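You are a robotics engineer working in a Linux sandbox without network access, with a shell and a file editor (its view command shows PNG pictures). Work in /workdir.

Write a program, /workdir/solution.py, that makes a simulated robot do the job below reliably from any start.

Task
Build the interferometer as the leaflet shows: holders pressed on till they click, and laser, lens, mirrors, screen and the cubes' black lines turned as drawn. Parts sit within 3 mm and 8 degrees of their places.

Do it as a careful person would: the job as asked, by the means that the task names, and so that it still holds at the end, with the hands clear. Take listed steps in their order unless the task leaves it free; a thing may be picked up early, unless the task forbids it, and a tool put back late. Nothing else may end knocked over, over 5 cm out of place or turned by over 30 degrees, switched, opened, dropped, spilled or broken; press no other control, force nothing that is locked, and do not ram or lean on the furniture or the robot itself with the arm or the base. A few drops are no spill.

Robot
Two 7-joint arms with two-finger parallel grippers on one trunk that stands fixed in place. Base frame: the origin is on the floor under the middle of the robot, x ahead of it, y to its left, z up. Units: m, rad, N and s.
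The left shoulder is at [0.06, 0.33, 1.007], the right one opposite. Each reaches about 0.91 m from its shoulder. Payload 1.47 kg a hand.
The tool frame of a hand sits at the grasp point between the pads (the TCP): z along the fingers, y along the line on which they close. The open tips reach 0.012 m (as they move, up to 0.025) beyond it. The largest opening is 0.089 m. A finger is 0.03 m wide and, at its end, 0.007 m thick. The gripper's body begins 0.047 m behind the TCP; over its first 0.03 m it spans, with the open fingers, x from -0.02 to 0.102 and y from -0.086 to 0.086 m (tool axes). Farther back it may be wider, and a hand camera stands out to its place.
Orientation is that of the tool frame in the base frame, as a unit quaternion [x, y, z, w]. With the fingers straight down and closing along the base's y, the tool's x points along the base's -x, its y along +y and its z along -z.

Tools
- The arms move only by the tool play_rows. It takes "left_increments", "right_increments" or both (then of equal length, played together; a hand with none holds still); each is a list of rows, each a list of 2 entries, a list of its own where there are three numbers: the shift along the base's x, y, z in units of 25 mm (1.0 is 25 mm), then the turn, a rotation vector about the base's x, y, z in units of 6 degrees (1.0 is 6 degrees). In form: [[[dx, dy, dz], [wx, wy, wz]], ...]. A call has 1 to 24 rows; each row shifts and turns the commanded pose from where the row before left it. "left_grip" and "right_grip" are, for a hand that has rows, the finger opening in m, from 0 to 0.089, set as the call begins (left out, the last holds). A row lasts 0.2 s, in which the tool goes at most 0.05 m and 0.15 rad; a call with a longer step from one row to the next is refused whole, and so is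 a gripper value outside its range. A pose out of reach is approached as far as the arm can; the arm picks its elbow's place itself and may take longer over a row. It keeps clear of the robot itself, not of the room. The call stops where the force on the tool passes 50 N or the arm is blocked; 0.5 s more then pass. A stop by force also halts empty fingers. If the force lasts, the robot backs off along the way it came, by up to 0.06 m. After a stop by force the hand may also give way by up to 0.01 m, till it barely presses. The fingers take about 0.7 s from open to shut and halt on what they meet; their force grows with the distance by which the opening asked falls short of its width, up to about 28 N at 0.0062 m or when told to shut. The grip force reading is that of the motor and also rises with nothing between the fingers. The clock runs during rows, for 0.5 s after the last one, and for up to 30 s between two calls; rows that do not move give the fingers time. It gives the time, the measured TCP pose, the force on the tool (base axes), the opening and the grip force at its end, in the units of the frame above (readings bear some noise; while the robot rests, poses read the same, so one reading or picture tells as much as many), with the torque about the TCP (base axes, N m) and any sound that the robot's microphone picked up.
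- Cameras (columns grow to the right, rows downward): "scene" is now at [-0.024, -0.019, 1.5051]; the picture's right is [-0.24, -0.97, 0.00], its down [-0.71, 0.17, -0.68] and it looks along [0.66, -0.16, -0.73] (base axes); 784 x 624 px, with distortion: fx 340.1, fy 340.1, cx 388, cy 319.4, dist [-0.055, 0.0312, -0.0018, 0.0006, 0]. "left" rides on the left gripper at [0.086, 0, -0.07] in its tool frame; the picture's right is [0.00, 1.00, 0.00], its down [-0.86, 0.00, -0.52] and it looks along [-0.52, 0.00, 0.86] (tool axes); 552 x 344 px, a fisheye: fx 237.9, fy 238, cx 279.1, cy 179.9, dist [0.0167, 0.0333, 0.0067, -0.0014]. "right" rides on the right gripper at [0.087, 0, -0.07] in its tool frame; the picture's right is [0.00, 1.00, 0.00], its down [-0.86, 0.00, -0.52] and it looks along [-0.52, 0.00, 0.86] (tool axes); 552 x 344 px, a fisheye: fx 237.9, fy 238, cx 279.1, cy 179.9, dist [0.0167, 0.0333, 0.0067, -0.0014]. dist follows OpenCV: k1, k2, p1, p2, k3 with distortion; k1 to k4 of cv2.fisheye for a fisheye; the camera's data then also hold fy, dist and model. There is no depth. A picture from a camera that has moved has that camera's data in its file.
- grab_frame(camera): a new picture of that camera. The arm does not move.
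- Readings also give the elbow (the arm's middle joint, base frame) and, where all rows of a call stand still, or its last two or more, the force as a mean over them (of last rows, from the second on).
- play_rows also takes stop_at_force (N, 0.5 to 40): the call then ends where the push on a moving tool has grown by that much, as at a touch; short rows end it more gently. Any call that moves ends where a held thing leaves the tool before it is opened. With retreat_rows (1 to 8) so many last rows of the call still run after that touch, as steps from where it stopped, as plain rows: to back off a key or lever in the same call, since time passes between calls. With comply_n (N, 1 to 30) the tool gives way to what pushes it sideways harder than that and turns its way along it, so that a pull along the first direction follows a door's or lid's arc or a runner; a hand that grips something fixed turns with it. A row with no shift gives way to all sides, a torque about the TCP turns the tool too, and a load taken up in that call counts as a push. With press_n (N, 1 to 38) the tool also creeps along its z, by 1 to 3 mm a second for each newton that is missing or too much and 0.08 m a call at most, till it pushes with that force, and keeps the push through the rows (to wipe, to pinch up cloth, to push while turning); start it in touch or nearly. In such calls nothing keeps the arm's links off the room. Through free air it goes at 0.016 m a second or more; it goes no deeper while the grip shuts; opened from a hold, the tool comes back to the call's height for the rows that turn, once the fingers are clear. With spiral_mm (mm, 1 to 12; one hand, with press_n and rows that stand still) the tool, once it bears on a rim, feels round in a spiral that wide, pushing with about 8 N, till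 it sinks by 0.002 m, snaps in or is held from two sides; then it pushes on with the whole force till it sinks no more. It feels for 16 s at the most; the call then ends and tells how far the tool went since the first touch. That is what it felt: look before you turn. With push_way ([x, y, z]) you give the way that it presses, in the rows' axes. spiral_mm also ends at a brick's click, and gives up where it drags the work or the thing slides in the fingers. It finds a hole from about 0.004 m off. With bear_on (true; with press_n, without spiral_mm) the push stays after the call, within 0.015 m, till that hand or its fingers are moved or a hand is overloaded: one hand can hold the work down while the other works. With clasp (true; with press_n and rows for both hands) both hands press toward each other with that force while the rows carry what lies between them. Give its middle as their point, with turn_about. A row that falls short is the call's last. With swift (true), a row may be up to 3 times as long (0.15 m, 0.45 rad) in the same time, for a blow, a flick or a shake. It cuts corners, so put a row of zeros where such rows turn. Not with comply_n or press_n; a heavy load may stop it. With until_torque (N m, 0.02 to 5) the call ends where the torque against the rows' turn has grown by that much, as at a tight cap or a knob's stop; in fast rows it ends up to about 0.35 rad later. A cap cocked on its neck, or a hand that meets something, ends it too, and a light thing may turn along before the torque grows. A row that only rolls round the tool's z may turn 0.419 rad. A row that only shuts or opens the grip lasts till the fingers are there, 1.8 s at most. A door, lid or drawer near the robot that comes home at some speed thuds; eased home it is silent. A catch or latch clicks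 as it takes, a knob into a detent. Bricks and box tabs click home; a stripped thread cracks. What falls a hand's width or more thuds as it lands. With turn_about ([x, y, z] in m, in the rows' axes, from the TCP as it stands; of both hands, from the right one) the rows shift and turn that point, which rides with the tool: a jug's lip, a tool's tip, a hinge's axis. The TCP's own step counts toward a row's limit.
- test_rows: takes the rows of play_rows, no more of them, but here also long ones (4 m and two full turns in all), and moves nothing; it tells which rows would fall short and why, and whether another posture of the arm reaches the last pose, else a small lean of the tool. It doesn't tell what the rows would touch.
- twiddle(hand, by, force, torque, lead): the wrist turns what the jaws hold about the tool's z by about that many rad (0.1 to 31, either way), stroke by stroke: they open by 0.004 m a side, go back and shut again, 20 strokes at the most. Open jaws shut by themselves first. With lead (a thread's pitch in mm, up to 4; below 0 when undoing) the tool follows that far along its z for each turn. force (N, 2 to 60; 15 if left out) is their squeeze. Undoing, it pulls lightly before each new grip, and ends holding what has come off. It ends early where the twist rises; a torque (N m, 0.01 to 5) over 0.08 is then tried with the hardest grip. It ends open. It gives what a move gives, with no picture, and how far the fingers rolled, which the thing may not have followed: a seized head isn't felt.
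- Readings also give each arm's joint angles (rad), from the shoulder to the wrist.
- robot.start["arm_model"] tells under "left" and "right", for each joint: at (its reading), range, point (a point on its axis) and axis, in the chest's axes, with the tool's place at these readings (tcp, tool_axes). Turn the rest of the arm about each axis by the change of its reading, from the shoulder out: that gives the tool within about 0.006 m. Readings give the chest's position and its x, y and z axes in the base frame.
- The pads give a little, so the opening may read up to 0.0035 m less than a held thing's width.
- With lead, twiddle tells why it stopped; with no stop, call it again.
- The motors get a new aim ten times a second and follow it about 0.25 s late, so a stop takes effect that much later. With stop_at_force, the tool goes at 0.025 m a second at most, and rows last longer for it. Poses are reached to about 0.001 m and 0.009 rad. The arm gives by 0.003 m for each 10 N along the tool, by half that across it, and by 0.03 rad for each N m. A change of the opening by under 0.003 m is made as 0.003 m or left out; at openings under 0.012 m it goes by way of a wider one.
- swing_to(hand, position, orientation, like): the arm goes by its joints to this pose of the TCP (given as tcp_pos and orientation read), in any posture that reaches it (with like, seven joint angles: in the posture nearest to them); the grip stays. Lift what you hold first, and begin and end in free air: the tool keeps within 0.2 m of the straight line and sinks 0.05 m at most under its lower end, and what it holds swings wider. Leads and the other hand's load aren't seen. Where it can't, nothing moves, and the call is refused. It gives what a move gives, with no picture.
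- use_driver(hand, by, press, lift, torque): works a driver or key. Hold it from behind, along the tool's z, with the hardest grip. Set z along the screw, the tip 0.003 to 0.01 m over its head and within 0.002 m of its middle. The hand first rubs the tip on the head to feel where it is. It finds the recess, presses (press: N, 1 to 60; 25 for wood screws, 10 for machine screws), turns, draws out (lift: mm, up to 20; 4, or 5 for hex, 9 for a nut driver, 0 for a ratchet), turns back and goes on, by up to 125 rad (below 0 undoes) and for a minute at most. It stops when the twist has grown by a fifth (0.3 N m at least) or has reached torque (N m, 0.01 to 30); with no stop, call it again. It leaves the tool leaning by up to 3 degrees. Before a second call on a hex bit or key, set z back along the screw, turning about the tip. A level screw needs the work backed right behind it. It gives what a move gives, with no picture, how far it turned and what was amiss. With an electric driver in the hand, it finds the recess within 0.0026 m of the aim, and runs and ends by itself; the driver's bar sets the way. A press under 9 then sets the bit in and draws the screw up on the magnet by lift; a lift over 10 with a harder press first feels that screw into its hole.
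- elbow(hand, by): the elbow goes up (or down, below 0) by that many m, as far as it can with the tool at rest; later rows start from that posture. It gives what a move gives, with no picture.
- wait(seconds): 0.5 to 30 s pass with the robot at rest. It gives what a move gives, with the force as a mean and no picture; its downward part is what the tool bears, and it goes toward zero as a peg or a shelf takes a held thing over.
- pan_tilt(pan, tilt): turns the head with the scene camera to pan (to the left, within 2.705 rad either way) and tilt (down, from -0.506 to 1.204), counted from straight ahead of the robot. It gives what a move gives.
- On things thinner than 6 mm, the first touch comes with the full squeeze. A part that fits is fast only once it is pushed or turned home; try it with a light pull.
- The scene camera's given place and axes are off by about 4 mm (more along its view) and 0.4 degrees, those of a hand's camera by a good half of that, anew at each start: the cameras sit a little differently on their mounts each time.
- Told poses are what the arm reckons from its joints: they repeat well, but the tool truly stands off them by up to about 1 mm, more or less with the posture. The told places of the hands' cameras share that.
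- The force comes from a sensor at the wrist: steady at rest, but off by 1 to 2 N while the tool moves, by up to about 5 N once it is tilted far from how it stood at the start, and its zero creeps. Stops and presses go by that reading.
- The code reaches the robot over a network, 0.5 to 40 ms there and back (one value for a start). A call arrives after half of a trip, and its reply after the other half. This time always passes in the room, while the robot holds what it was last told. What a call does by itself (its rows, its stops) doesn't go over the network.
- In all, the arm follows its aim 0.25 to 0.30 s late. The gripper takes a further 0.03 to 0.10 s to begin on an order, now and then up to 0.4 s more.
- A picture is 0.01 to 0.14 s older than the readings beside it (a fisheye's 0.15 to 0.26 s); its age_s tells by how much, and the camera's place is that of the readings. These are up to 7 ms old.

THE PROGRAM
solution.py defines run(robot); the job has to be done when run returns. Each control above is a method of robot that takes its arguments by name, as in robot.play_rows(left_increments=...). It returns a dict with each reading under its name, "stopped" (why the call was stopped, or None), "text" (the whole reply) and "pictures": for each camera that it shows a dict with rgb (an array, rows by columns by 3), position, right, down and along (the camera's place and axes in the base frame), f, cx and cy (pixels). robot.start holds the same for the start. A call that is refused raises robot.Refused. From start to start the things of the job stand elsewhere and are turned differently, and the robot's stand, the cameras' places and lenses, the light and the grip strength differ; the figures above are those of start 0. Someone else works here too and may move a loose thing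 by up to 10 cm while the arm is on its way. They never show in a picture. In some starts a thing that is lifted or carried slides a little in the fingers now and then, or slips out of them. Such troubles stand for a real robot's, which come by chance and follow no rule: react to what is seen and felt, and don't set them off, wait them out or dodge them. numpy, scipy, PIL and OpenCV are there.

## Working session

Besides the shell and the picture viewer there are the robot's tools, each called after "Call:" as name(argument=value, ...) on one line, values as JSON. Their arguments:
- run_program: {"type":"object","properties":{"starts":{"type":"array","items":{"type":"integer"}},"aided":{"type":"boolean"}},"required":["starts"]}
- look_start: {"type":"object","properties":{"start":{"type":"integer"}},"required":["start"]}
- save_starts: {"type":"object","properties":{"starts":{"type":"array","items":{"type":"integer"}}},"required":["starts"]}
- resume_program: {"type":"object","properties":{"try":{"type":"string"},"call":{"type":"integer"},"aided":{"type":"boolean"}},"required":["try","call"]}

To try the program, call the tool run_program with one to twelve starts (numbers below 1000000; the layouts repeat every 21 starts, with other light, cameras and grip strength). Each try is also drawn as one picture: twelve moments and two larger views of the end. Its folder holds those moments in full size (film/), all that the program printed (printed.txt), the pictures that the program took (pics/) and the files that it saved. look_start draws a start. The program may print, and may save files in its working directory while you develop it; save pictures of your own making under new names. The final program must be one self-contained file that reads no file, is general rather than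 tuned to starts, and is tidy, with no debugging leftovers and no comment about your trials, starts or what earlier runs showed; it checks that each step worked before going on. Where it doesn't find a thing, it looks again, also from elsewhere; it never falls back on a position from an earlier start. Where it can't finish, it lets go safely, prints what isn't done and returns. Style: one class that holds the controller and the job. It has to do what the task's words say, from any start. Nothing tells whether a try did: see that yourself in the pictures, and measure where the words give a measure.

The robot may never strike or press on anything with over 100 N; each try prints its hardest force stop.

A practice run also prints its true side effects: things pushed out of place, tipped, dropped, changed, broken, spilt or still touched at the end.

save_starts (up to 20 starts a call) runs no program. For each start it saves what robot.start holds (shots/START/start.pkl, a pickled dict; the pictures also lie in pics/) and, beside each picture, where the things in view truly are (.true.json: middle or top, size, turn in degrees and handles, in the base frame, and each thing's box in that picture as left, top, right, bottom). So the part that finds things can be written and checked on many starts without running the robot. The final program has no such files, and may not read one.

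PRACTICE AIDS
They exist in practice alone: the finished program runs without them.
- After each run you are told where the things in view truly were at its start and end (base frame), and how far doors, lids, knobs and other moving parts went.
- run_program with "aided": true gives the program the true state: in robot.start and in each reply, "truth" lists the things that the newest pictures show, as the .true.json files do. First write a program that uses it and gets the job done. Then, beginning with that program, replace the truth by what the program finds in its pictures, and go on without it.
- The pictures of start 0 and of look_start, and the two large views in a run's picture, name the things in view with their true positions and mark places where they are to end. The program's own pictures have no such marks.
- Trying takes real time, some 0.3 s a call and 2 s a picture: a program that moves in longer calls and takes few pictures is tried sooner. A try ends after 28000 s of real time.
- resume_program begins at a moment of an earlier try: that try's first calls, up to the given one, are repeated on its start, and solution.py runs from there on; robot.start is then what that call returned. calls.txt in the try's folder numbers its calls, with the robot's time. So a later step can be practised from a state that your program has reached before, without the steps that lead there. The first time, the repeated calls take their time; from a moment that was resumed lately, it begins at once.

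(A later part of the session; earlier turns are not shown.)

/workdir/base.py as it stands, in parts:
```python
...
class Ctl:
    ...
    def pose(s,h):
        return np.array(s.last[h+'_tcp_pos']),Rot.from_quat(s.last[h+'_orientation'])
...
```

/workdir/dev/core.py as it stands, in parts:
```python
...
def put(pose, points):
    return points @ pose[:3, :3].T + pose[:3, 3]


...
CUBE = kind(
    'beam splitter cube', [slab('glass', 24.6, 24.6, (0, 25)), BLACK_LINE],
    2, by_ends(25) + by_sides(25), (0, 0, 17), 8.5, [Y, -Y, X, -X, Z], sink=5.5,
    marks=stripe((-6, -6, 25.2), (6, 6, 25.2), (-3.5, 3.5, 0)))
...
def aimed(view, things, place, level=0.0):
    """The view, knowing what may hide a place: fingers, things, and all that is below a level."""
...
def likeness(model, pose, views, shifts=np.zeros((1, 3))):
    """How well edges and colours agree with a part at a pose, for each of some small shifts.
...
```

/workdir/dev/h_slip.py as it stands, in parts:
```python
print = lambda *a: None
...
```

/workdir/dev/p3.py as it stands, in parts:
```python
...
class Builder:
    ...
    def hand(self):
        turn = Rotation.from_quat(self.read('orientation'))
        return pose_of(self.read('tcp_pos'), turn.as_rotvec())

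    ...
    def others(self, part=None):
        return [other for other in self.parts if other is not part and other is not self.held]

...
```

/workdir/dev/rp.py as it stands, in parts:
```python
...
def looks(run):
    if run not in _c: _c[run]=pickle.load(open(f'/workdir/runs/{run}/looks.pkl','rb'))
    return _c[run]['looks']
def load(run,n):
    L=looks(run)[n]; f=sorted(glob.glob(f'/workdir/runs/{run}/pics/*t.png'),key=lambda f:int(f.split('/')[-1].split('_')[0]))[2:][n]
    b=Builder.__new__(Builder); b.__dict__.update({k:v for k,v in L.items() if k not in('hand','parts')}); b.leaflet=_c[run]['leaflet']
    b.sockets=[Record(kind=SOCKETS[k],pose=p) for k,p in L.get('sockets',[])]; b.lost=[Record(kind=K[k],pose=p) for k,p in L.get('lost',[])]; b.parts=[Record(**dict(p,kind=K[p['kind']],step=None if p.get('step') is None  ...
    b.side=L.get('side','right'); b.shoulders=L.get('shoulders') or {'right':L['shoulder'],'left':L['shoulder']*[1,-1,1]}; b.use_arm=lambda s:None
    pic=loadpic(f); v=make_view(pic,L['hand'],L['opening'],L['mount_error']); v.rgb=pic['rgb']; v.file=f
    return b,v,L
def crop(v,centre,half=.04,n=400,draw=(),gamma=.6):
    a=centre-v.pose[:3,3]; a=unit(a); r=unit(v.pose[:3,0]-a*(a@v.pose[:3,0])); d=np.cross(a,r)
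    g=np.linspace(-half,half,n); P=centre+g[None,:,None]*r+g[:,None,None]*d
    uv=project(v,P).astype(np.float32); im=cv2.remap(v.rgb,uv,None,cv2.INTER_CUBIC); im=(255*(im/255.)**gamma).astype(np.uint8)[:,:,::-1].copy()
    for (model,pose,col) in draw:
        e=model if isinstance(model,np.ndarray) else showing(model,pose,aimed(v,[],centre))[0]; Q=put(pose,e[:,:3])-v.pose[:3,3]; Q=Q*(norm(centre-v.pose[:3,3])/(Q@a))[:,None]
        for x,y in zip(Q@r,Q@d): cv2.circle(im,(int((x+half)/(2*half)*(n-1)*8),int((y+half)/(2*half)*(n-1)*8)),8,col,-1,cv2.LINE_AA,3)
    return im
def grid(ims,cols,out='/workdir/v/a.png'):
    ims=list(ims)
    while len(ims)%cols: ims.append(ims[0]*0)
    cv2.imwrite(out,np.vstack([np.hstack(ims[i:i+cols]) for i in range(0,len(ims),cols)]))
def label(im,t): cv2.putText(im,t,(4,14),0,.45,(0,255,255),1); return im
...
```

```bash
cd /workdir; python3 dev/brief.py -s 036_start85 036_start88 036_start89 036_start90 | cut -c1-270
```

```text
#### 036_start85
 BOARD(-0,5,-0) SURVEY
holder@screen A.77 L20 !! stopped in row 5 (right hand): the held thing left the tool
holder@screen any.55 any.55 found at [788 -412 755] up [0.99 0.02 -0.11] fi.78 L20 P[0.5:-1 4.4:-0T 5.4:6 6.1:12 7.4:18 8.8:23 14.5:22S]
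holder@laser !! the arm fell short
holder@laser A.70 L30 STOPOVER right w25 [580 -410 740] up [0.0 0.0 1.0] SET_DOWN
holder@laser any.68 found at [581 -409 763] up [-0.00 -0.00 1.00] fi.72 L0 P[5.0:0T 5.5:6 6.4:14 7.9:20 13.1:21S]
screenc@screen A.74 L15 G(-2.3,5.7|1.2) S.69 G(0.9,-1.5|0.5) P[5.6:-0T 5.5:4 5.6:8 5.7:13 6.2:-1 -0.5:-1 0.0:-1 5.4:-0T 5.6:4 5.6:9 5.8:13 5.8:-0 2.4:-1 1.1:-1 25.5:-2T 28.1:0 36.4:-0T] C.62
kinemat@nearmi A.61 L20 !! stopped in row 5 (right hand): the held thing left the tool
kinemat@nearmi any.58 found at [648 41 798] up [-0.01 -0.08 1.00] fi.59 L20 G(-0.3,0.2|1.7) S.65(3.3,0.4,-1.0|4.8) P[0.3:-1 35.7:0T] C.53
beamspl@second A.64 L3 DROP !! dropped
beamspl@second any.05 found NOTHING fi.73(-0.2,-3.9,0.2|-4.5) L2 !! the fingers met something
beamspl@second any.61 found NOTHING fi.77 L8 S.79 P[0.3:-1 8.1:-0T] C.76(0.5,2.3,0.1|-0.0)
beamspl@firstc any.46 any.72 found at [546 -196 753] up [0.01 -0.01 -1.00] fi.58 L24 STOPOVER right w25 [540 -103 753] up [-1.0 0.0 0.0] DROP !! dropped
beamspl@firstc any.63 any.75 found at [552 -243 753] up [-0.01 0.01 -1.00] fi.70(-0.2,-2.2,0.0|-1.1) L35 STOPOVER right w25 [540 -77 753] up [0.0 1.0 0.0] SET_DOWN
beamspl@firstc any.66 found at [540 -89 753] up [1.00 0.01 -0.01] fi.72 L66 STOPOVER right w25 [580 -410 740] up [0.0 0.0 1.0] SET_DOWN
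beamspl@firstc any.64 found at [580 -410 753] up [-0.00 -0.00 1.00] fi.80 L0 S.76 P[8.3:0T] C.76
screen@screen A.68 L15 DROP !! dropped
screen@screen any.68 any.67 found at [812 -511 750] up [-0.11 0.98 0.18] fi.17(-10.8,-1.7,2.5|0.1) !! it is not where it was
screen@screen any.62 any.60 found at [894 -520 743] up [-0.01 1.00 -0.00] fi.00(8.0,0.1,12.0|0.0) !! it is not where it was
screen@screen any.61 found at [894 -520 743] up [-0.00 1.00 0.00] fi.00 !! it is not where it was
screen@screen any.60 found at [894 -520 743] up [-0.00 1.00 0.00] fi.00(8.0,0.0,12.0|-0.0) !! it is not where it was
screen@screen any.67 found at [894 -520 742] up [-0.00 1.00 0.00] fi.00(8.0,-0.0,11.9|-0.0) !! it is not where it was
screen@screen any.61 found at [894 -520 742] up [-0.00 1.00 0.00] fi.00(8.0,0.0,12.1|-0.0) !! it is not where it was DROP GIVEN UP screen
#615 t1370
#### 036_start88
 BOARD(1,-7,-0) BOARD(-8,6,-0) BOARD(8,2,0) SURVEY
lasercr@laser A.78 L25 !! stopped in row 7 (right hand): the held thing left the tool
lasercr@laser any.52 any.52 found at [770 118 754] up [-0.00 0.99 0.15] fi.57 L33 STOPOVER right w57 [564 -164 746] up [0.0 1.0 0.1] SET_DOWN
lasercr@laser any.53 found at [518 -144 753] up [-0.00 0.99 0.15] fi.68 L58 G(1.0,3.0|0.7) S.75 P[6.5:-0T 6.6:6 6.7:12 6.8:-0 0.8:-1 0.0:-1 9.6:-1T 13.2:-0 17.7:0T 18.2:4 18.4:11 18.4:-1 18.4:-1 18.4:-1 18.4:-1 18.4:-1 0.1:-1 0.4:-1 5.9:-0T 6.0:6 6.2:11 6.5:-0 0.5:-1 0.
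lasercr@laser S.74 P[-1.0:-1 -1.0:-1 5.3:0T 5.4:6 5.5:12 5.5:-0 -0.8:-1 8.6:-2T 12.0:-1 15.7:0T 15.8:6 15.9:11 16.0:-1 15.9:-1 15.9:-1 15.9:-1 15.9:-1 15.9:-1 -1.1:-1 -0.5:-1 4.9:-0T 5.2:6 5.3:11 5.4:-0 -0.6:-1 5.2:-0T 5.3:6 5.5:12 5.5:-0 -0.7:-1 -0.6:-1 -1.3:-1 5.3:-0T
lasercr@laser PUT_AWAY SET_DOWN G(-0.4,-1.7|-7.3) P[34.8:-0T]
lasercr@laser any.68 found at [730 -47 797] up [-0.00 -0.00 1.00] fi.79 L13 S.75 P[-0.1:-1 6.8:-1T 10.8:-1 34.3:-0T] C.84
cubetab@second A.81 L30 S.33 G(-2.4,3.5|-3.8) P[0.0:-0T 0.0:5 0.8:11 0.8:-0 -2.7:-1 -3.4:-1 1.3:-0T 1.4:6 1.5:12 1.5:0 -4.3:-1 2.5:-1T 2.1:6 2.2:11 2.3:0 -3.7:-1 -3.8:-1 -3.5:-1 1.9:-0T 1.9:6 2.0:11 2.1:-0 -3.1:-2 -3.9:-1 -3.7:-1 1.6:-0T 1.6:5 1.8:11 1.8:-0] !! it does 
cubetab@second S.00(-2.5,-2.9,-0.0|0.0) S.00(-2.4,-2.9,-0.0|-0.0) G(-3.3,4.6|0.1) P[6.1:-0T 6.1:6 6.1:12 6.1:0 1.0:-1 5.8:-0T 5.8:6 5.9:12 5.9:-0 0.6:-1 6.6:-1T 6.6:6 6.7:12 6.6:0 0.9:-1 5.8:-0T 5.9:6 6.0:12 6.1:-0 0.5:-1 0.8:-1 1.0:-1 5.8:-0T 5.9:6 6.0:11 6.0:-0] !! it
cubetab@second PUT_AWAY SET_DOWN G(3.1,-3.6|-0.0) G(-0.4,0.2|-3.9) G(0.4,-0.2|3.9) P[13.4:-0T 13.8:5 13.9:10 14.1:15 14.2:-0 0.2:-2 13.4:-0T 13.5:5 13.6:10 13.7:15 13.7:0 1.1:-1 1.0:-1 0.2:-1 14.0:-1T 14.3:5 14.4:10 14.4:16 14.5:-0 0.3:-2 13.4:-0T 13.6:5 13.7:10 14.1:15
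cubetab@second PUT_AWAY SET_DOWN G(-5.2,6.8|-3.8) P[-0.5:-1 21.9:-0T 22.0:4 22.1:8 22.4:13]
cubetab@firstc any.48 any.50 found at [698 47 751] up [-0.01 -0.02 -1.00] fi.83 L0 S.74 P[35.6:0T] C.79
cubetab@second A.54 L13 STOPOVER right w13 [580 -730 796] up [-0.0 0.0 -1.0] SET_DOWN G(-0.8,0.3|-1.8)
cubetab@second any.53 found at [581 -730 745] up [-0.00 0.00 -1.00] fi.66 L66 STOPOVER right w13 [540 -157 746] up [1.0 0.0 0.2] SET_DOWN
cubetab@second any.62 found at [540 -106 757] up [0.98 0.00 0.22] fi.83 L41 S.00(-2.4,-2.8,0.0|0.0) S.00(-2.4,-2.8,-0.0|-0.0) P[6.2:-1T 6.6:4 7.1:9 16.3:2 17.3:-2T 17.9:4 20.7:6 22.3:10] C.85
beamspl@second A.73 L2 DROP !! dropped
beamspl@second any.67 found at [603 -264 752] up [0.02 1.00 0.01] fi.77 L2 S.64 P[10.9:-1T] C.73
beamspl@firstc A.77 L7 STOPOVER right w25 [566 -501 752] up [0.0 1.0 0.0] SET_DOWN G(0.0,3.2|7.6)
beamspl@firstc any.66 found at [560 -490 753] up [-0.02 1.00 0.02] fi.63 L59 STOPOVER right w25 [560 -490 740] up [0.0 0.0 1.0] SET_DOWN
beamspl@firstc any.66 found at [561 -490 753] up [-0.02 -0.02 1.00] fi.77 L0 S.63 P[9.5:-0T] C.79
laser@laser A.74 L15 DROP !! dropped
laser@laser any.61 any.60 found at [626 -379 769] up [-0.02 0.01 -1.00] fi.71 L66 STOPOVER right w60 [580 -730 765] up [-0.0 0.0 -1.0] SET_DOWN
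laser@laser any.67 found at [583 -734 752] up [-0.00 -0.00 -1.00] fi.74(-0.1,-2.1,-0.1|0.9) L24 STOPOVER right w60 [540 -143 749] up [0.0 1.0 0.0] SET_DOWN
laser@laser any.61 found at [533 -131 749] up [-0.03 1.00 -0.02] fi.78 L2 STOPOVER right w25 [551 -136 749] up [0.0 1.0 0.0] SET_DOWN
screen@screen A.64 L15 DROP !! dropped
screen@screen any.63 any.69 found at [732 -681 742] up [-0.00 -1.00 -0.02] fi.82 L23 STOPOVER right w50 [540 -275 742] up [0.0 -1.0 0.0] SET_DOWN !! stopped in row 14 (right hand): the held thing left the too
screen@screen any.55 any.64 found at [616 -553 745] up [0.06 -1.00 -0.02] fi.86 L4 STOPOVER right w50 [553 -272 742] up [0.0 -1.0 0.0] SET_DOWN
screen@screen any.62 found at [541 -249 742] up [0.00 -1.00 0.00] fi.90 L66 STOPOVER right w50 [697 -614 745] up [0.0 0.0 1.0] SET_DOWN P[-0.2:-2 0.9:-2 12.8:-1T]
laser@laser any.63 found at [538 -134 749] up [-0.03 1.00 -0.01] fi.72 L60 STOPOVER right w60 [560 -490 740] up [0.0 0.0 1.0] SET_DOWN !! stopped in row 12 (right hand): the held thing left the too
laser@laser any.15 any.63 any.65 found at [786 -590 749] up [-0.01 -1.00 0.03] fi.70 L24 STOPOVER right w25 [529 -136 749] up [0.0 -1.0 0.0] SET_DOWN
laser@laser any.63 found at [544 -135 749] up [0.00 -1.00 0.00] fi.75 L24 STOPOVER right w60 [580 -730 740] up [0.0 0.0 1.0] SET_DOWN
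laser@laser any.69 found at [583 -734 753] up [0.01 0.01 1.00] fi.77 L0 S.79 P[7.4:-2T 10.6:0 10.6:-1T] C.78
screen@screen any.51 found at [703 -615 770] up [-0.00 -0.23 0.97] fi.54 L5 G(-0.7,-0.1|-1.5) S.70 P[14.0:-2T] C.73 C.57(0.5,1.7,-2.4|-0.7) C.71(0.5,-3.0,0.2|-0.1) C.53 C.52(-2.0,-0.9,0.9|-0.1)
inspect@inspec C.79(0.9,-0.1,-1.6|0.5) C.76(0.8,2.5,-0.2|0.3) C.44(-0.1,-0.9,-0.8|-5.5) C.78(0.7,5.5,-0.3|0.4) C.44(-0.8,-2.2,1.6|0.5) C.72 C.79 C.69 C.64 C.39 C.67 C.53 C.62
#1013 t2042
#### 036_start89
beamspl@second A.58 L0 DROP !! dropped
beamspl@second any.02 found NOTHING fi.74 L2 S.77 P[9.6:1T] C.72
beamspl@firstc any.00 any.00 any.00 found NOTHING !! none was found that can be taken DROP GIVEN UP beam splitter cube
laser@laser A.66 L5 G(-0.1,0.1|1.5) S.65(3.1,-0.0,-0.7|0.5) P[0.0:-1 11.2:1T] C.67
screen@screen A.65 L0 DROP !! dropped
screen@screen any.62 any.58 found at [598 -651 752] up [-0.00 -0.99 0.16] fi.78(-0.1,-0.7,-5.5|0.0) fi.70(0.7,0.8,5.5|-0.0) fi.74(-0.4,-0.6,-5.4|-0.2) fi.75(0.8,0.8,3.7|0.2) L12 STOPOVER right w0 [631 -675 747] up [0.0 -1.0 0.2]
screen@screen any.56 found at [599 -659 751] up [0.00 -0.99 0.17] fi.71 L12 STOPOVER right w0 [619 -681 747] up [0.0 -1.0 0.2]
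screen@screen any.65 found at [596 -680 750] up [0.26 -0.96 0.09] fi.81 L12 STOPOVER right w0 [594 -717 748] up [0.3 -1.0 0.1]
screen@screen any.64 found at [594 -686 750] up [0.20 -0.97 0.11] fi.74 L13 STOPOVER right w50 [642 -517 742] up [0.0 -1.0 0.0] !! the grip is not as wide as the part
screen@screen any.60 found at [595 -685 750] up [0.19 -0.98 0.10] fi.83 L13 STOPOVER right w50 [502 -737 742] up [0.0 -1.0 0.0] SET_DOWN
screen@screen any.69 found at [479 -751 743] up [-0.02 -1.00 0.00] fi.90 L66 STOPOVER right w50 [631 -656 744] up [0.0 0.0 1.0] SET_DOWN P[-0.1:0 6.4:0T 10.2:2 13.1:0T]
screen@screen any.27 any.34 any.38 found at [627 -654 770] up [-0.01 0.29 0.96] fi.75 L17 S.61 P[12.7:1T] C.66 C.64(0.0,2.9,0.3|0.3) C.63(0.4,-2.9,1.2|0.4) C.53(-0.4,3.3,-0.3|6.1) C.61(0.3,-2.3,-0.6|0.0)
mirrors@farmir A.74(-1.7,-7.1,-0.0|-2.0) A.33(1.8,7.1,-0.0|-2.0) A.75 A.34 L0 S.64 P[22.0:0 12.6:0 20.9:-0T 21.6:6 22.2:11] C.03(-3.6,-0.8,0.0|-20.0) C.13(3.4,0.8,0.0|-20.0) C.06(2.9,0.7,0.0|20.0) C.10(-1.3,2.0,0.0|0.0) !! it does not sit as drawn
mirrors@farmir any.66 any.61 found at [595 -398 774] up [-0.00 0.46 -0.89] fi.74 L6 STOPOVER right w0 [598 -469 790] up [-0.0 0.5 -0.9] !! it was not felt
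mirrors@farmir any.68 found at [601 -396 763] up [0.03 0.99 -0.15] L0 STOPOVER right w0 [589 -382 766] up [0.0 1.0 -0.2]
mirrors@farmir any.56 found at [601 -396 763] up [0.05 0.99 -0.16] fi.72 fi.38(-6.6,-12.6,-0.1|0.8) L2 S.48(-0.3,4.6,0.8|-0.2) S.53 P[12.4:1T] C.50 C.39(0.1,0.7,0.0|2.7)
mirrors@nearmi !! none was found that can be taken
mirrors@nearmi any.61 found at [601 -397 763] up [0.00 0.99 -0.14] !! none was found that can be taken
mirrors@nearmi any.57 found at [601 -396 763] up [0.05 0.99 -0.14] !! none was found that can be taken
mirrors@nearmi any.66 found at [601 -397 763] up [0.00 0.99 -0.12] !! none was found that can be taken
mirrors@nearmi any.55 any.67 any.58 any.23 any.06 found at [601 -396 764] up [0.02 0.99 -0.13] L0 STOPOVER right w0 [568 -470 766] up [0.0 1.0 -0.1]
mirrors@nearmi any.68 found at [601 -396 763] up [0.01 0.99 -0.11] L11 STOPOVER right w32 [638 -554 748] up [0.0 1.0 -0.1] !! the fingers met something
mirrors@nearmi any.70 found at [601 -397 763] up [0.01 0.99 -0.11] L12 STOPOVER right w32 [637 -554 748] up [0.0 1.0 -0.1] !! the fingers met something DROP GIVEN UP mirror slide
#664 t1688
#### 036_start90
holder@farmir A.07(9.4,7.5,0.0|-0.0) !! it is not where it was
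holder@farmir any.67 any.68 found at [700 -411 762] up [-0.00 0.00 1.00] fi.69 L0 P[5.0:-0T 5.6:8 7.3:14 8.3:20 12.8:21S]
lasercr@laser A.80 L30 !! stopped in row 5 (right hand): the held thing left the tool
lasercr@laser any.51 found at [687 119 772] up [-0.84 -0.00 0.55] fi.73 L22 STOPOVER right w26 [662 -657 745] up [-0.9 0.0 0.4] SET_DOWN
lasercr@laser any.61 found at [623 -680 768] up [-0.89 0.00 0.46] fi.69 L26 S.71 P[7.8:-1T 11.7:0 35.6:1T] C.76
kinemat@nearmi A.64(-0.1,-1.7,-0.2|0.8) L2 G(-0.5,5.0|-0.6) S.74 P[8.4:-1T 10.1:4 19.0:-2 22.2:-1T 22.3:5 22.6:11] C.52
beamspl@firstc A.75 L0 DROP !! dropped
beamspl@firstc any.69 any.64 found at [572 -169 752] up [-0.00 -1.00 -0.01] fi.57 L18 STOPOVER right w25 [631 -424 752] up [0.0 -1.0 0.0] SET_DOWN
beamspl@firstc any.64 found at [621 -431 752] up [0.01 -1.00 -0.01] fi.73 L61 STOPOVER right w25 [540 -130 740] up [0.0 0.0 1.0] SET_DOWN
beamspl@firstc any.57 found at [540 -130 753] up [0.00 -0.00 1.00] fi.79 L0 S.75 P[9.8:0T] C.77
laser@laser A.78 L0 DROP !! dropped
laser@laser any.66 any.69 found at [600 -287 763] up [0.38 0.13 0.92] fi.82 L13 STOPOVER right w18 [620 -430 740] up [0.0 0.0 1.0] SET_DOWN
laser@laser any.67 found at [624 -435 753] up [-0.00 -0.00 1.00] fi.76 L0 S.79 P[10.2:0T] C.69
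screen@screen A.54 L15 DROP !! dropped
screen@screen any.71 any.72 found at [756 -481 742] up [-0.00 -1.00 0.00] fi.82 L12 STOPOVER right w50 [620 -455 742] up [0.0 -1.0 0.0] SET_DOWN G(-0.3,0.4|1.6)
screen@screen any.68 found at [619 -431 742] up [-0.00 -1.00 0.01] fi.81 L1 STOPOVER right w50 [562 -142 742] up [0.0 -1.0 0.0] SET_DOWN G(-0.2,4.4|0.5)
screen@screen any.71 found at [541 -129 742] up [0.00 -1.00 -0.00] fi.91 L66 STOPOVER right w50 [740 -545 745] up [0.0 0.0 1.0] SET_DOWN !! stopped in row 8 (right hand): the held thing left the tool
screen@screen any.04 any.14 any.66 found at [847 -359 751] up [-0.37 -0.93 0.01] fi.00(2.5,-1.1,-8.7|-0.1) !! it is not where it was
screen@screen any.70 found at [848 -359 751] up [-0.38 -0.92 -0.00] L60 STOPOVER right w0 [759 -392 751] up [-0.4 -0.9 -0.0]
screen@screen any.62 found at [840 -365 742] up [0.00 -1.00 0.00] fi.00(3.7,0.0,-8.6|-0.0) !! it is not where it was
screen@screen any.62 found at [840 -365 742] up [-0.00 -1.00 -0.00] fi.90 L42 STOPOVER right w0 [751 -396 742] up [-0.0 -1.0 -0.0]
screen@screen any.72 any.71 found at [778 -395 742] up [-0.01 -1.00 0.01] fi.83 L7 STOPOVER right w50 [562 -142 742] up [0.0 -1.0 0.0] SET_DOWN
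screen@screen any.68 found at [540 -130 742] up [0.01 -1.00 -0.00] fi.91 L66 STOPOVER right w50 [740 -545 745] up [0.0 0.0 1.0] SET_DOWN !! stopped in row 6 (right hand): the held thing left the tool
screen@screen any.59 any.73 found at [777 -480 742] up [-0.00 -1.00 -0.00] fi.81 L12 STOPOVER right w50 [688 -452 742] up [0.0 -1.0 0.0] SET_DOWN G(-0.6,3.7|0.1) DROP GIVEN UP screen
#706 t1660
```

```bash
cd /workdir; n=$(grep -n "== mirror slide@far" runs/036_start89/log.txt | head -1 | cut -d: -f1); sed -n "$((n-22)),$((n+48))p" runs/036_start89/log.txt | sed 's/ M \[[^]]*\]//' | cut -c1-200
```

```text
  #463 t1129 18 [726.5 -438.4 905.8] e [94.8 216.6 116.8] F [0.9 -0.1 0.2] w50.1  Q [-7 46 -4 59 3 74 2]    
  #464 look 120
    board (-0.2 -0.5 0.3 | 0.1 0.0 -0.1)
    grip change [-0.0 0.4 0.0] contact [-0.3 -0.0 -0.5]
    locate screen clip 0.61 (0.2 0.0 0.0 | 0.0 -0.0 -0.1)
- insert
  #465 t1131 5 [725.8 -438.1 874.3] e [-0.7 0.4 -31.5] F [0.9 -0.3 0.5] w50.1  Q [-7 48 -4 62 3 70 2]    
  #466 t1132 6 [727.0 -438.2 861.6] e [1.0 0.1 -12.9] F [1.4 -0.4 1.2] w50.1 T Q [-7 49 -4 63 3 69 2] stopped in row 6 TOUCH   
- centre
  #467 t1134 4 [726.2 -438.7 861.7] e [-0.8 -0.5 0.1] F [3.1 0.3 0.3] w50.1  Q [-7 48 -4 63 3 69 2]    
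  #468 t1135 4 [726.5 -438.7 861.8] e [0.3 -0.1 0.1] F [1.7 -0.2 0.6] w50.1  Q [-7 49 -4 62 3 70 2]    
- release
  #469 t1136 3 [726.5 -438.7 861.8] e [-0.2 -0.1 0.0] F [0.8 -0.1 0.0] w63.9  Q [-7 49 -4 62 3 70 2]    
  #470 t1139 8 [726.8 -438.7 909.8] e [0.1 -0.1 48.0] F [0.8 -0.1 0.1] w63.9  Q [-7 48 -4 56 3 77 3]    
  #471 look 121
    board (0.1 -0.0 -0.1 | -0.0 -0.0 0.0)
- check
    locate screen 0.66 (0.2 0.0 0.9 | -0.0 0.0 0.4)
    locate screen 0.64 (0.0 2.9 0.3 | 0.0 0.2 0.3)
    locate screen 0.63 (0.4 -2.9 1.2 | 0.1 -0.1 0.4)
    locate screen 0.53 (-0.4 3.3 -0.3 | -0.1 0.9 6.1)
    locate screen 0.61 (0.3 -2.3 -0.6 | 0.0 -0.1 0.0)
== mirror slide@far mirror
- approach
  #472 t1142 14 [559.1 -646.5 822.7] e [-167.7 -207.8 -87.2] F [1.0 0.0 0.6] w45.9  Q [-26 33 -8 97 5 51 -29]    
  #473 look 122
    locate mirror slide 0.74 (-1.7 -7.1 -0.0 | 0.0 0.0 -2.0)
    locate mirror slide 0.33 (1.8 7.1 -0.0 | -0.0 -0.0 -2.0)
  #474 t1146 12 [552.0 -645.3 823.0] e [-7.1 1.7 -0.0] F [0.8 0.3 0.4] w45.9  Q [-26 31 -8 99 5 50 -28]    
  #475 look 123
    locate mirror slide 0.75 (-0.2 -0.2 -0.1 | 0.0 0.0 1.4)
    locate mirror slide 0.34 (0.2 0.2 -0.1 | -0.0 -0.0 1.3)
    plan lean 0 width 32.0 cost 0.1 
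- take
  #476 t1147 2 [552.2 -644.2 823.1] e [0.1 0.8 -0.0] F [0.5 0.1 0.2] w45.9  Q [-26 31 -7 99 5 50 -29]    
  #477 t1149 10 [551.5 -643.9 781.0] e [-0.6 0.5 -42.2] F [0.9 0.1 0.7] w45.9 T Q [-27 35 -7 100 6 45 -30]    
  #478 t1151 3 [551.6 -644.4 781.1] e [-0.4 0.2 -0.1] F [1.5 0.2 0.5] w32.1  Q [-26 35 -7 100 6 45 -29]    
- carry
  #479 t1156 22 [653.9 -350.4 898.8] e [101.9 294.2 117.6] F [1.3 -0.5 0.3] w32.1  Q [-6 27 6 92 -3 61 -32]    
  #480 look 124
    board (0.6 -0.4 0.3 | -0.0 -0.1 0.0)
    grip change [-0.1 0.1 0.5] contact [-0.1 -0.0 -0.1]
    locate kinematic mount 0.64 (0.0 -0.9 -0.9 | -0.4 -0.1 0.2)
- insert
  #481 t1158 5 [656.7 -350.9 880.2] e [2.5 -0.1 -18.8] F [-2.6 0.6 15.1] w32.1  Q [-7 29 6 93 -3 58 -34]    
  #482 t1159 3 [651.0 -352.0 858.2] e [-5.4 -1.0 -20.8] F [0.6 0.3 0.5] w32.1  Q [-6 30 5 94 -4 57 -33]    
  #483 t1160 2 [654.6 -351.8 867.6] e [3.3 0.2 8.4] F [0.6 -0.2 0.1] w32.1  Q [-6 30 5 94 -3 57 -33]    
  #484 t1162 6 [654.0 -352.2 859.3] e [-0.3 -0.5 -8.8] F [0.9 -0.1 -0.1] w32.1 T Q [-6 30 5 94 -3 56 -33] stopped in row 4 TOUCH   
  #485 t1163 3 [653.3 -352.3 858.6] e [-0.7 -0.1 -0.7] F [-1.4 -1.2 6.3] w32.1  Q [-7 30 5 95 -3 55 -33]    
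  #486 t1164 3 [652.8 -352.8 858.0] e [0.4 -0.7 3.7] F [-1.4 -1.2 11.4] w32.1  Q [-7 30 6 96 -3 54 -33]    
- centre
  #487 t1166 5 [651.5 -351.7 858.0] e [1.0 0.4 8.7] F [1.0 -0.5 0.5] w32.1  Q [-7 30 6 95 -3 55 -33]    
  #488 t1167 4 [651.2 -352.6 858.1] e [-0.3 -0.4 0.1] F [1.0 0.0 0.2] w32.1  Q [-7 30 6 96 -3 55 -33]    
- release
  #489 t1168 3 [651.2 -352.6 858.1] e [-0.2 0.0 0.0] F [1.0 -0.1 0.6] w45.9  Q [-7 30 6 96 -3 55 -33]    
  #490 t1170 7 [651.5 -352.4 898.6] e [0.1 0.2 40.5] F [0.5 -0.3 -0.3] w45.9  Q [-7 27 6 93 -3 61 -33]    
  #491 look 125
    board (0.0 0.1 -0.3 | -0.0 0.0 -0.0)
- check
    locate mirror slide 0.03 (-3.6 -0.8 0.0 | 0.0 0.0 -20.0)
    locate mirror slide 0.13 (3.4 0.8 0.0 | 0.0 0.0 -20.0)
  #492 t1174 16 [652.5 -321.8 920.2] e [1.1 30.7 21.7] F [0.9 -0.2 0.5] w88.8  Q [-14 27 18 90 -9 64 -102]    
  #493 look 126
    board (-0.1 0.1 0.2 | 0.0 0.1 -0.0)
  #494 t1177 12 [625.8 -380.1 942.4] e [-26.5 -58.5 22.4] F [0.9 -0.3 0.2] w88.8  Q [-17 15 10 104 6 55 -54]    
  #495 look 127
    board (0.1 -0.1 -0.2 | -0.0 -0.1 0.0)
  #496 t1180 10 [687.5 -350.0 919.8] e [62.1 30.2 -22.5] F [0.9 0.0 0.7] w88.8  Q [-3 34 1 78 -1 68 5]    
  #497 look 128
    board (-0.2 0.3 0.1 | 0.1 0.1 -0.1)
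  #498 t1185 19 [645.9 -369.2 920.3] e [-41.5 -19.1 0.5] F [0.9 -0.2 0.2] w88.8  Q [11 26 -19 92 9 64 113]    
```

```bash
cd /workdir/dev; cat > t81.py <<'EOF'
from rp import *
run=sys.argv[1]; ims=[]
for n in sys.argv[2:]:
    b,v,L=load(run,int(n)); ims.append(label((255*(v.rgb/255.)**.8).astype(np.uint8)[:,:,::-1].copy(),n))
grid(ims,2)
EOF
python3 t81.py 036_start89 120 123 124 125
```

```text
(no output)
```

View /workdir/v/a.png

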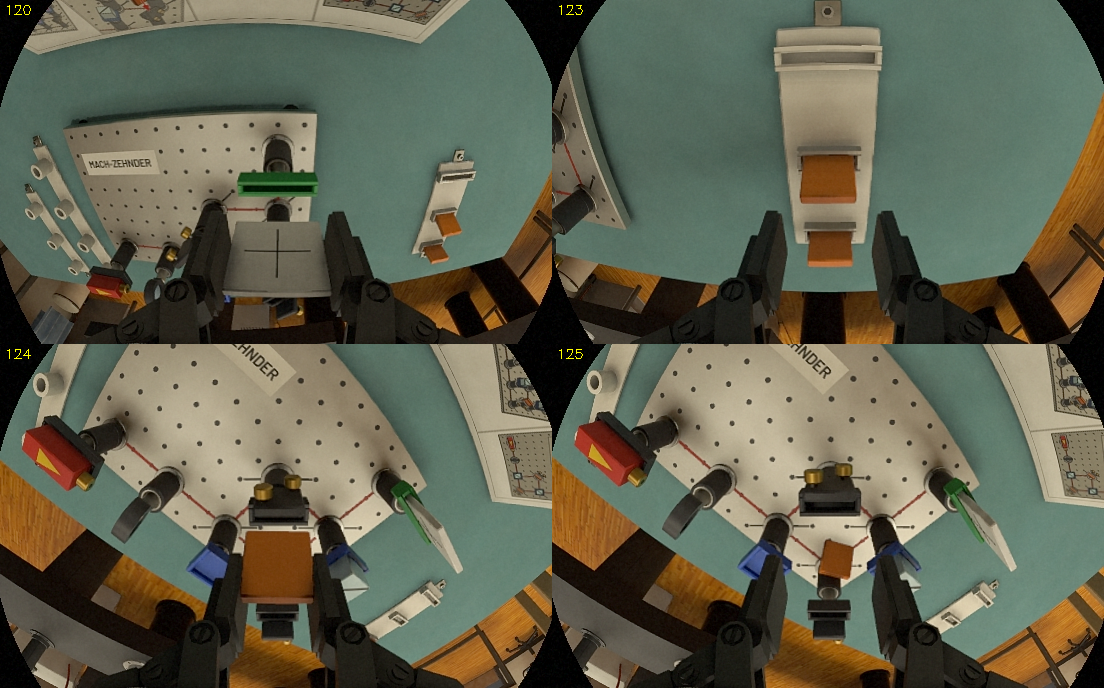

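```bash
cd /workdir; awk '/== mirror slide@near/{f=1} f' runs/036_start89/log.txt | grep -A9 -E "^- (drag|take)" | grep -v "board (" | sed 's/ M \[[^]]*\]//; s/ Q \[[^]]*\]//' | cut -c1-150; cd dev; python3 - <<'EOF'
from rp import *
run='036_start89'; out=[]
for n in range(125,len(looks(run))):
    b,v,L=load(run,n); st=[p for p in b.parts if p.kind is CUBE and p.step][0]
    s=likeness(CUBE,st.pose,[aimed(v,b.others(st),st.pose[:3,3])])[0]
    out.append('%d:%.1f'%(n,s))
print(' '.join(out))
EOF
```

```text
- drag
  #634 t1575 11 [611.4 -402.8 801.4] e [0.0 -0.6 -12.0] F [0.8 -0.6 1.3] w0.0 T stopped in row 6 TOUCH   
  #635 t1576 3 [611.5 -402.8 800.9] e [0.1 0.0 -0.5] F [0.7 -0.3 6.1] w0.0     
  #636 t1580 15 [594.7 -471.6 797.5] e [-15.5 -68.9 0.1] F [0.9 -0.7 1.3] w0.0 T heard: pop   
  #637 t1581 4 [595.0 -470.7 827.7] e [0.7 0.2 30.3] F [0.5 -0.5 0.6] w0.0     
== mirror slide@near mirror
- approach
- find
  #638 t1586 21 [589.5 -420.3 909.9] e [-5.2 50.5 82.4] F [0.9 -0.2 0.1] w88.8     
  #639 look 185
--
- take
  #649 t1631 7 [593.9 -403.2 799.8] e [0.7 0.2 -16.7] F [0.9 -0.1 1.1] w45.6 T stopped in row 5 TOUCH   
!! ['mirror slide@near mirror', 'take'] the fingers met something
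- recover
  #650 t1634 11 [593.1 -403.4 913.8] e [-0.8 -0.2 114.0] F [1.2 0.2 0.3] w45.6     
== mirror slide@near mirror
- approach
- find
  #651 t1636 12 [595.6 -422.7 909.3] e [1.7 -19.5 -4.9] F [0.7 0.2 0.2] w88.5     
  #652 look 190
--
- take
  #662 t1684 7 [592.7 -404.5 799.7] e [-0.0 -0.9 -16.6] F [1.0 0.0 1.5] w38.4 T stopped in row 6 TOUCH   
!! ['mirror slide@near mirror', 'take'] the fingers met something
- recover
  #663 t1686 11 [592.4 -403.3 914.4] e [-0.3 1.2 114.7] F [0.4 0.3 0.5] w38.4     
DROP GIVEN UP mirror slide
  #664 t1688 3 [592.7 -403.0 965.0] e [0.0 1.5 50.8] F [0.3 0.0 0.2] w38.4     
125:0.5 126:0.6 127:0.6 128:0.6 129:0.5 130:0.6 131:0.7 132:0.6 133:0.5 134:0.7 135:0.5 136:0.7 137:0.6 138:0.5 139:0.7 140:0.6 141:0.7 142:0.5 143:0.4 144:0.1 145:0.0 146:0.0 147:0.0 148:0.0 149:0.1 150:0.1 151:0.0 152:0.0 153:0.0 154:0.1 155:0.2 156:0.1 157:0.0 158:0.1 159:0.0 160:0.0 161:0.0 162:0.1 163:0.1 164:0.1 165:0.0 166:0.1 167:0.0 168:0.0 169:0.0 170:0.1 171:0.0 172:0.1 173:0.0 174:0.0 175:0.0 176:0.0 177:0.0 178:0.1 179:0.0 180:0.2 181:0.1 182:0.0 183:0.0 184:0.0 185:0.0 186:0.0 187:0.0 188:0.0 189:0.0 190:0.0 191:0.0 192:0.0 193:0.0 194:0.0
```

```bash
cd /workdir; grep -B6 -A14 "look 143$" runs/036_start89/log.txt | grep -v "board (" | sed 's/ M \[[^]]*\]//; s/ Q \[[^]]*\]//' | cut -c1-150; grep -l "heard: pop" runs/03*/log.txt; grep -h -o "heard: [a-z, ]*" runs/03*/log.txt | sed 's/ *$//' | sort | uniq -c; cd dev; python3 t81.py 036_start89 143 144 184 185
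```

```text
  #528 t1264 19 [577.7 -419.0 909.9] e [-43.4 -14.5 -0.1] F [0.9 -0.1 -0.1] w88.8     
  #529 look 142
    anyhow 0.68 at [601 -396 763] up [0.03 0.99 -0.15]
    found at [601 -396 763] up [0.03 0.99 -0.15]
  #530 t1299 23 [611.9 -401.4 813.3] e [34.3 17.4 -96.5] F [1.0 0.0 0.6] w0.0     
  #531 look 143
    plan lean 0 width 0.0 cost 38.8 STOPOVER right w0 [589 -382 766] up [0.0 1.0 -0.2]
- drag
  #532 t1301 11 [611.9 -400.9 798.0] e [0.5 0.7 -15.2] F [0.8 -0.3 1.1] w0.0 T stopped in row 7 TOUCH   
  #533 t1302 3 [612.0 -400.7 797.6] e [0.1 0.2 -0.4] F [0.4 -0.6 5.9] w0.0     
  #534 t1304 6 [617.9 -385.9 800.7] e [7.2 14.9 6.7] F [-1.8 -3.7 10.5] w0.0 T    
  #535 t1305 3 [617.5 -386.2 801.2] e [2.3 -4.9 7.2] F [0.8 -0.7 1.2] w0.0     
  #536 t1306 4 [617.8 -386.1 830.9] e [-0.1 -0.2 30.2] F [0.8 0.0 0.3] w0.0     
== mirror slide@far mirror
- approach
- find
  #537 t1311 20 [588.0 -421.6 909.9] e [-29.9 -35.6 79.1] F [1.0 0.0 0.6] w88.8     
  #538 look 144
runs/036_start89/log.txt
      1 heard: crash
      1 heard: pop
    238 heard: snap
     27 heard: snap stopped in row
     24 heard: thud
      9 heard: thud stopped in row
      1 heard: thud, thud
      1 heard: thud, thud, thud
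```

View /workdir/v/a.png

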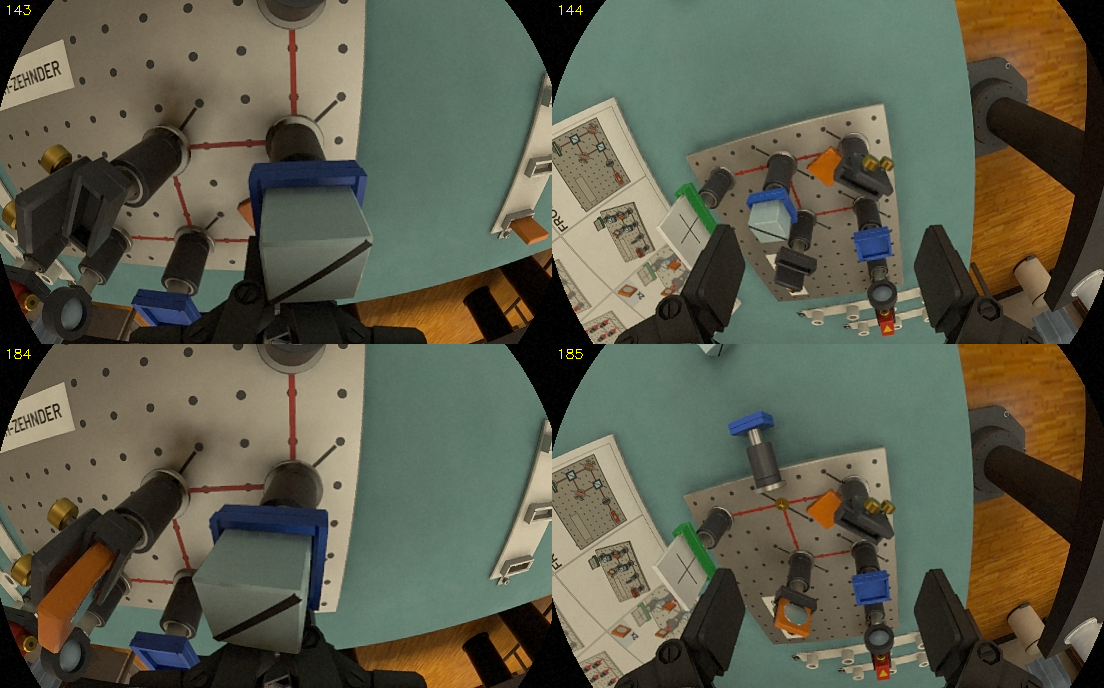

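```bash
cd /workdir; n=$(grep -n "== cube table@second" runs/036_start88/log.txt | head -1 | cut -d: -f1); sed -n "$((n)),$((n+175))p" runs/036_start88/log.txt | grep -v "board (" | sed 's/ M \[[^]]*\]//; s/ Q \[[^]]*\]//; s/ e \[[^]]*\]//' | awk '/^  #.* t[0-9]/{c++; if(c<=4) print; next} {c=0; print}' | cut -c1-110
```

```text
== cube table@second cube
- approach
  #346 t625 13 [794.9 -52.1 847.4] F [0.4 1.0 -0.6] w47.4     
  #347 look 65
    locate cube table 0.81 (-0.6 -0.2 -0.1 | 0.0 0.1 0.2)
    plan lean 30 width 33.0 cost 4.9 
- take
  #348 t628 9 [794.5 -52.3 809.8] F [0.5 1.1 -0.6] w47.4 T    
  #349 t629 3 [794.5 -52.3 810.0] F [0.6 1.0 -0.5] w32.6     
- carry
  #350 t634 24 [731.9 -384.4 899.5] F [0.8 1.0 -1.4] w32.6     
  #351 t635 1 [731.9 -384.5 899.6] F [0.8 1.1 -1.3] w32.6     
  #352 look 66
    grip change [-0.1 -0.5 0.2] contact [0.4 0.0 0.3]
    locate holder 0.33 (-0.1 -0.9 -0.3 | -0.1 0.1 -5.2)
- insert
  #353 t637 5 [732.9 -383.2 869.4] F [0.7 1.0 -0.6] w32.6     
  #354 t638 10 [733.0 -383.3 869.4] F [0.9 0.9 -0.3] w32.6 T stopped in row 2 TOUCH   
  #355 t639 3 [732.8 -383.3 869.4] F [0.6 1.8 5.4] w32.6     
  #356 t640 3 [732.3 -383.9 868.6] F [0.0 1.6 11.2] w32.6     
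  #358 look 67
    grip change [-0.0 -3.8 0.1] contact [-2.4 0.0 3.5]
  #359 t643 2 [733.5 -386.1 872.1] F [0.8 1.2 -1.4] w32.6     
  #360 t644 2 [732.5 -385.8 872.8] F [0.9 1.0 -1.3] w32.6     
  #361 t645 10 [733.2 -385.7 868.1] F [1.0 1.1 -0.3] w32.6 T stopped in row 3 TOUCH   
  #362 t646 3 [733.0 -385.3 868.0] F [0.3 0.9 6.0] w32.6     
  #365 look 68
    grip change [0.1 0.1 -0.1] contact [-0.6 0.0 0.6]
  #366 t650 2 [732.9 -380.5 873.7] F [0.9 1.1 -1.3] w32.6     
  #367 t652 10 [734.0 -380.2 866.9] F [1.0 1.3 -0.7] w32.6 T stopped in row 4 TOUCH   
  #368 t653 3 [733.0 -380.1 867.3] F [0.8 1.3 5.5] w32.6     
  #369 t654 3 [732.7 -379.8 867.2] F [1.0 1.8 11.3] w32.6     
  #371 look 69
    grip change [-0.1 -0.1 0.1] contact [0.1 0.0 -0.3]
  #372 t656 2 [734.9 -383.8 873.1] F [0.9 0.9 -1.2] w32.6     
  #373 t657 2 [734.9 -383.7 873.2] F [0.8 1.1 -1.3] w32.6     
  #374 t658 2 [736.1 -383.2 872.9] F [0.9 1.0 -1.0] w32.6     
  #375 t659 10 [735.5 -383.2 867.5] F [0.7 1.3 -0.3] w32.6 T stopped in row 3 TOUCH   
  #379 look 70
    grip change [0.0 -0.1 -0.0] contact [0.1 -0.0 -0.4]
  #380 t664 2 [731.1 -382.5 872.5] F [0.9 1.1 -1.5] w32.6     
  #381 t666 2 [730.6 -382.7 873.3] F [0.9 1.1 -1.3] w32.6     
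  #382 t666 2 [730.2 -383.2 873.1] F [0.9 1.0 -1.1] w32.6     
  #383 t668 10 [731.1 -383.3 867.8] F [1.0 1.2 -0.5] w32.6 T stopped in row 3 TOUCH   
  #387 look 71
    grip change [0.1 0.1 -0.1] contact [-0.2 -0.0 0.6]
!! ['cube table@second cube', 'insert'] it does not go home
- recover
  #388 t674 7 [730.2 -382.6 934.7] F [0.7 1.1 -1.3] w32.6     
== cube table@second cube
- carry
  #389 t676 7 [732.3 -383.1 904.3] F [0.9 1.1 -1.3] w32.6     
  #390 look 72
    grip change [0.0 -0.1 -0.0] contact [0.2 -0.1 -0.3]
    locate holder 0.00 (-2.5 -2.9 -0.0 | -0.0 -0.0 0.0)
  #391 t680 18 [659.8 -269.8 1050.3] F [0.6 0.9 -1.3] w32.6     
  #392 look 73
  #393 t685 19 [732.4 -382.8 903.9] F [0.7 1.0 -1.5] w32.6     
  #394 look 74
    grip change [-0.1 0.0 0.1] contact [-0.1 0.0 0.0]
    locate holder 0.00 (-2.4 -2.9 -0.0 | 0.0 0.0 -0.0)
- insert
  #395 t687 5 [732.9 -383.0 873.4] F [0.8 1.2 -1.0] w32.6     
  #396 t689 10 [733.4 -382.9 867.3] F [0.9 1.3 -0.4] w32.6 T stopped in row 4 TOUCH   
  #397 t690 3 [732.9 -382.8 867.3] F [0.3 2.5 6.3] w32.6     
  #398 t691 3 [732.5 -382.4 867.3] F [0.2 2.5 11.7] w32.6     
  #400 look 75
    grip change [-0.1 0.1 0.1] contact [0.2 0.0 -0.0]
  #401 t694 2 [732.6 -385.9 872.4] F [0.8 1.4 -1.4] w32.6     
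  #402 t695 10 [732.8 -385.8 867.6] F [0.6 1.2 -0.5] w32.6 T stopped in row 3 TOUCH   
  #403 t696 3 [732.5 -385.4 867.6] F [0.7 1.0 5.8] w32.6     
  #404 t697 3 [732.2 -385.4 867.5] F [0.1 1.6 11.9] w32.6     
  #406 look 76
    grip change [0.1 -0.1 -0.1] contact [-0.1 0.0 -0.0]
  #407 t700 2 [733.0 -380.6 872.8] F [0.9 1.3 -1.1] w32.6     
  #408 t701 10 [733.6 -380.4 866.8] F [1.0 1.0 -0.6] w32.6 T stopped in row 4 TOUCH   
  #409 t702 3 [733.4 -380.1 866.8] F [0.8 1.9 5.8] w32.6     
  #410 t704 3 [733.1 -379.9 866.7] F [0.6 1.6 11.7] w32.6     
  #412 look 77
    grip change [0.1 0.0 -0.1] contact [0.4 -0.0 -0.6]
  #413 t706 2 [735.5 -383.7 872.5] F [0.9 1.2 -1.3] w32.6     
  #414 t707 10 [735.6 -384.2 867.6] F [0.8 1.1 -0.4] w32.6 T stopped in row 3 TOUCH   
  #415 t708 3 [735.4 -383.9 867.5] F [0.9 1.2 5.5] w32.6     
  #416 t710 3 [734.9 -383.3 867.4] F [0.1 1.0 11.5] w32.6     
  #418 look 78
    grip change [0.1 -0.0 -0.1] contact [-0.4 -0.0 0.7]
  #419 t713 2 [730.9 -382.2 872.9] F [1.0 0.9 -1.2] w32.6     
  #420 t714 2 [730.5 -382.8 872.6] F [1.1 1.1 -1.3] w32.6     
  #421 t714 2 [730.6 -382.9 872.4] F [1.1 1.1 -1.1] w32.6     
  #422 t716 10 [730.9 -382.7 867.6] F [1.3 1.2 -0.3] w32.6 T stopped in row 3 TOUCH   
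  #426 look 79
    grip change [-0.2 0.1 0.2] contact [-3.3 0.0 4.6]
!! ['cube table@second cube', 'insert'] it does not go home
- recover
  #427 t722 8 [729.5 -383.0 939.4] F [0.9 1.0 -1.3] w32.6     
== cube table@second cube
- put_away
- set_down
  #428 t726 18 [722.8 -42.8 884.5] F [1.0 1.0 -1.2] w32.6     
  #429 look 80
    grip change [0.1 -0.0 -0.2] contact [3.1 -0.1 -3.6]
- insert
  #430 t728 5 [722.9 -43.2 849.7] F [0.8 1.2 -1.0] w32.6     
  #431 t730 10 [723.4 -42.8 836.3] F [0.7 1.2 -0.5] w32.6 T stopped in row 5 TOUCH   
  #432 t731 3 [722.6 -42.6 835.9] F [0.8 1.2 5.0] w32.6     
  #433 t732 3 [721.9 -42.7 835.8] F [0.4 0.8 10.1] w32.6     
  #436 look 81
    grip change [0.1 0.0 -0.1] contact [0.2 0.1 -0.2]
  #437 t737 3 [724.6 -44.1 849.5] F [0.8 1.3 -1.5] w32.6     
  #438 t738 10 [725.2 -43.5 836.3] F [1.0 1.2 -0.5] w32.6 T stopped in row 5 TOUCH   
  #439 t739 3 [724.4 -44.3 836.2] F [0.8 1.5 4.8] w32.6     
  #440 t740 3 [724.0 -44.4 836.1] F [0.2 1.0 10.2] w32.6     
  #443 look 82
    grip change [0.0 0.0 -0.0] contact [-0.2 0.0 -0.5]
  #444 t744 3 [721.3 -42.6 848.6] F [0.8 0.9 -1.2] w32.6     
  #445 t746 2 [721.2 -42.5 848.7] F [0.9 1.1 -1.3] w32.6     
  #446 t746 2 [721.3 -41.0 849.5] F [0.9 1.1 -1.4] w32.6     
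  #447 t748 10 [721.2 -41.3 835.7] F [0.8 1.3 -0.6] w32.6 T stopped in row 5 TOUCH   
  #452 look 83
    grip change [-0.1 -0.0 0.1] contact [-0.1 -0.0 0.3]
  #453 t754 3 [724.4 -41.0 849.4] F [0.8 1.1 -1.6] w32.6     
  #454 t756 10 [724.7 -40.5 836.3] F [0.7 1.0 -0.3] w32.6 T stopped in row 5 TOUCH   
  #455 t757 3 [723.9 -40.9 836.1] F [0.7 1.1 4.6] w32.6     
  #456 t758 3 [723.4 -41.0 836.0] F [-0.1 0.5 10.2] w32.6     
  #459 look 84
    grip change [0.0 -3.9 -0.0] contact [-0.4 0.1 0.2]
  #460 t762 3 [721.3 -45.1 848.6] F [0.7 1.1 -1.5] w32.6     
  #461 t763 2 [721.3 -45.1 848.5] F [0.7 1.2 -1.5] w32.6     
  #462 t764 2 [720.5 -43.7 849.2] F [0.8 1.0 -1.3] w32.6     
  #463 t766 10 [721.1 -43.6 834.9] F [0.8 1.2 -0.4] w32.6 T stopped in row 5 TOUCH   
  #468 look 85
    grip change [0.0 3.9 -0.0] contact [0.4 -0.0 -0.2]
!! ['cube table@second cube', 'insert'] it does not go home
!! ['cube table@second cube', 'insert'] it does not go home
```

```bash
cd /workdir/dev; cat > t82.py <<'EOF'
from rp import *
run=sys.argv[1]; ims=[]
for n in sys.argv[2:]:
    b,v,L=load(run,int(n)); k=b.held.kind; p=v.hand@b.first_grip; c=put(p,k.height/2*Z)
    q=v.hand@looks(run)[int(n)+1]['grip']
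    ims.append(label(crop(v,c,.05,330,gamma=.7),n)); ims.append(crop(v,c,.05,330,gamma=.7,draw=[(k,p,(0,0,255)),(k,q,(0,255,0))]))
grid(ims,4)
EOF
python3 t82.py 036_start88 66 67 72 80
```

```text
(no output)
```

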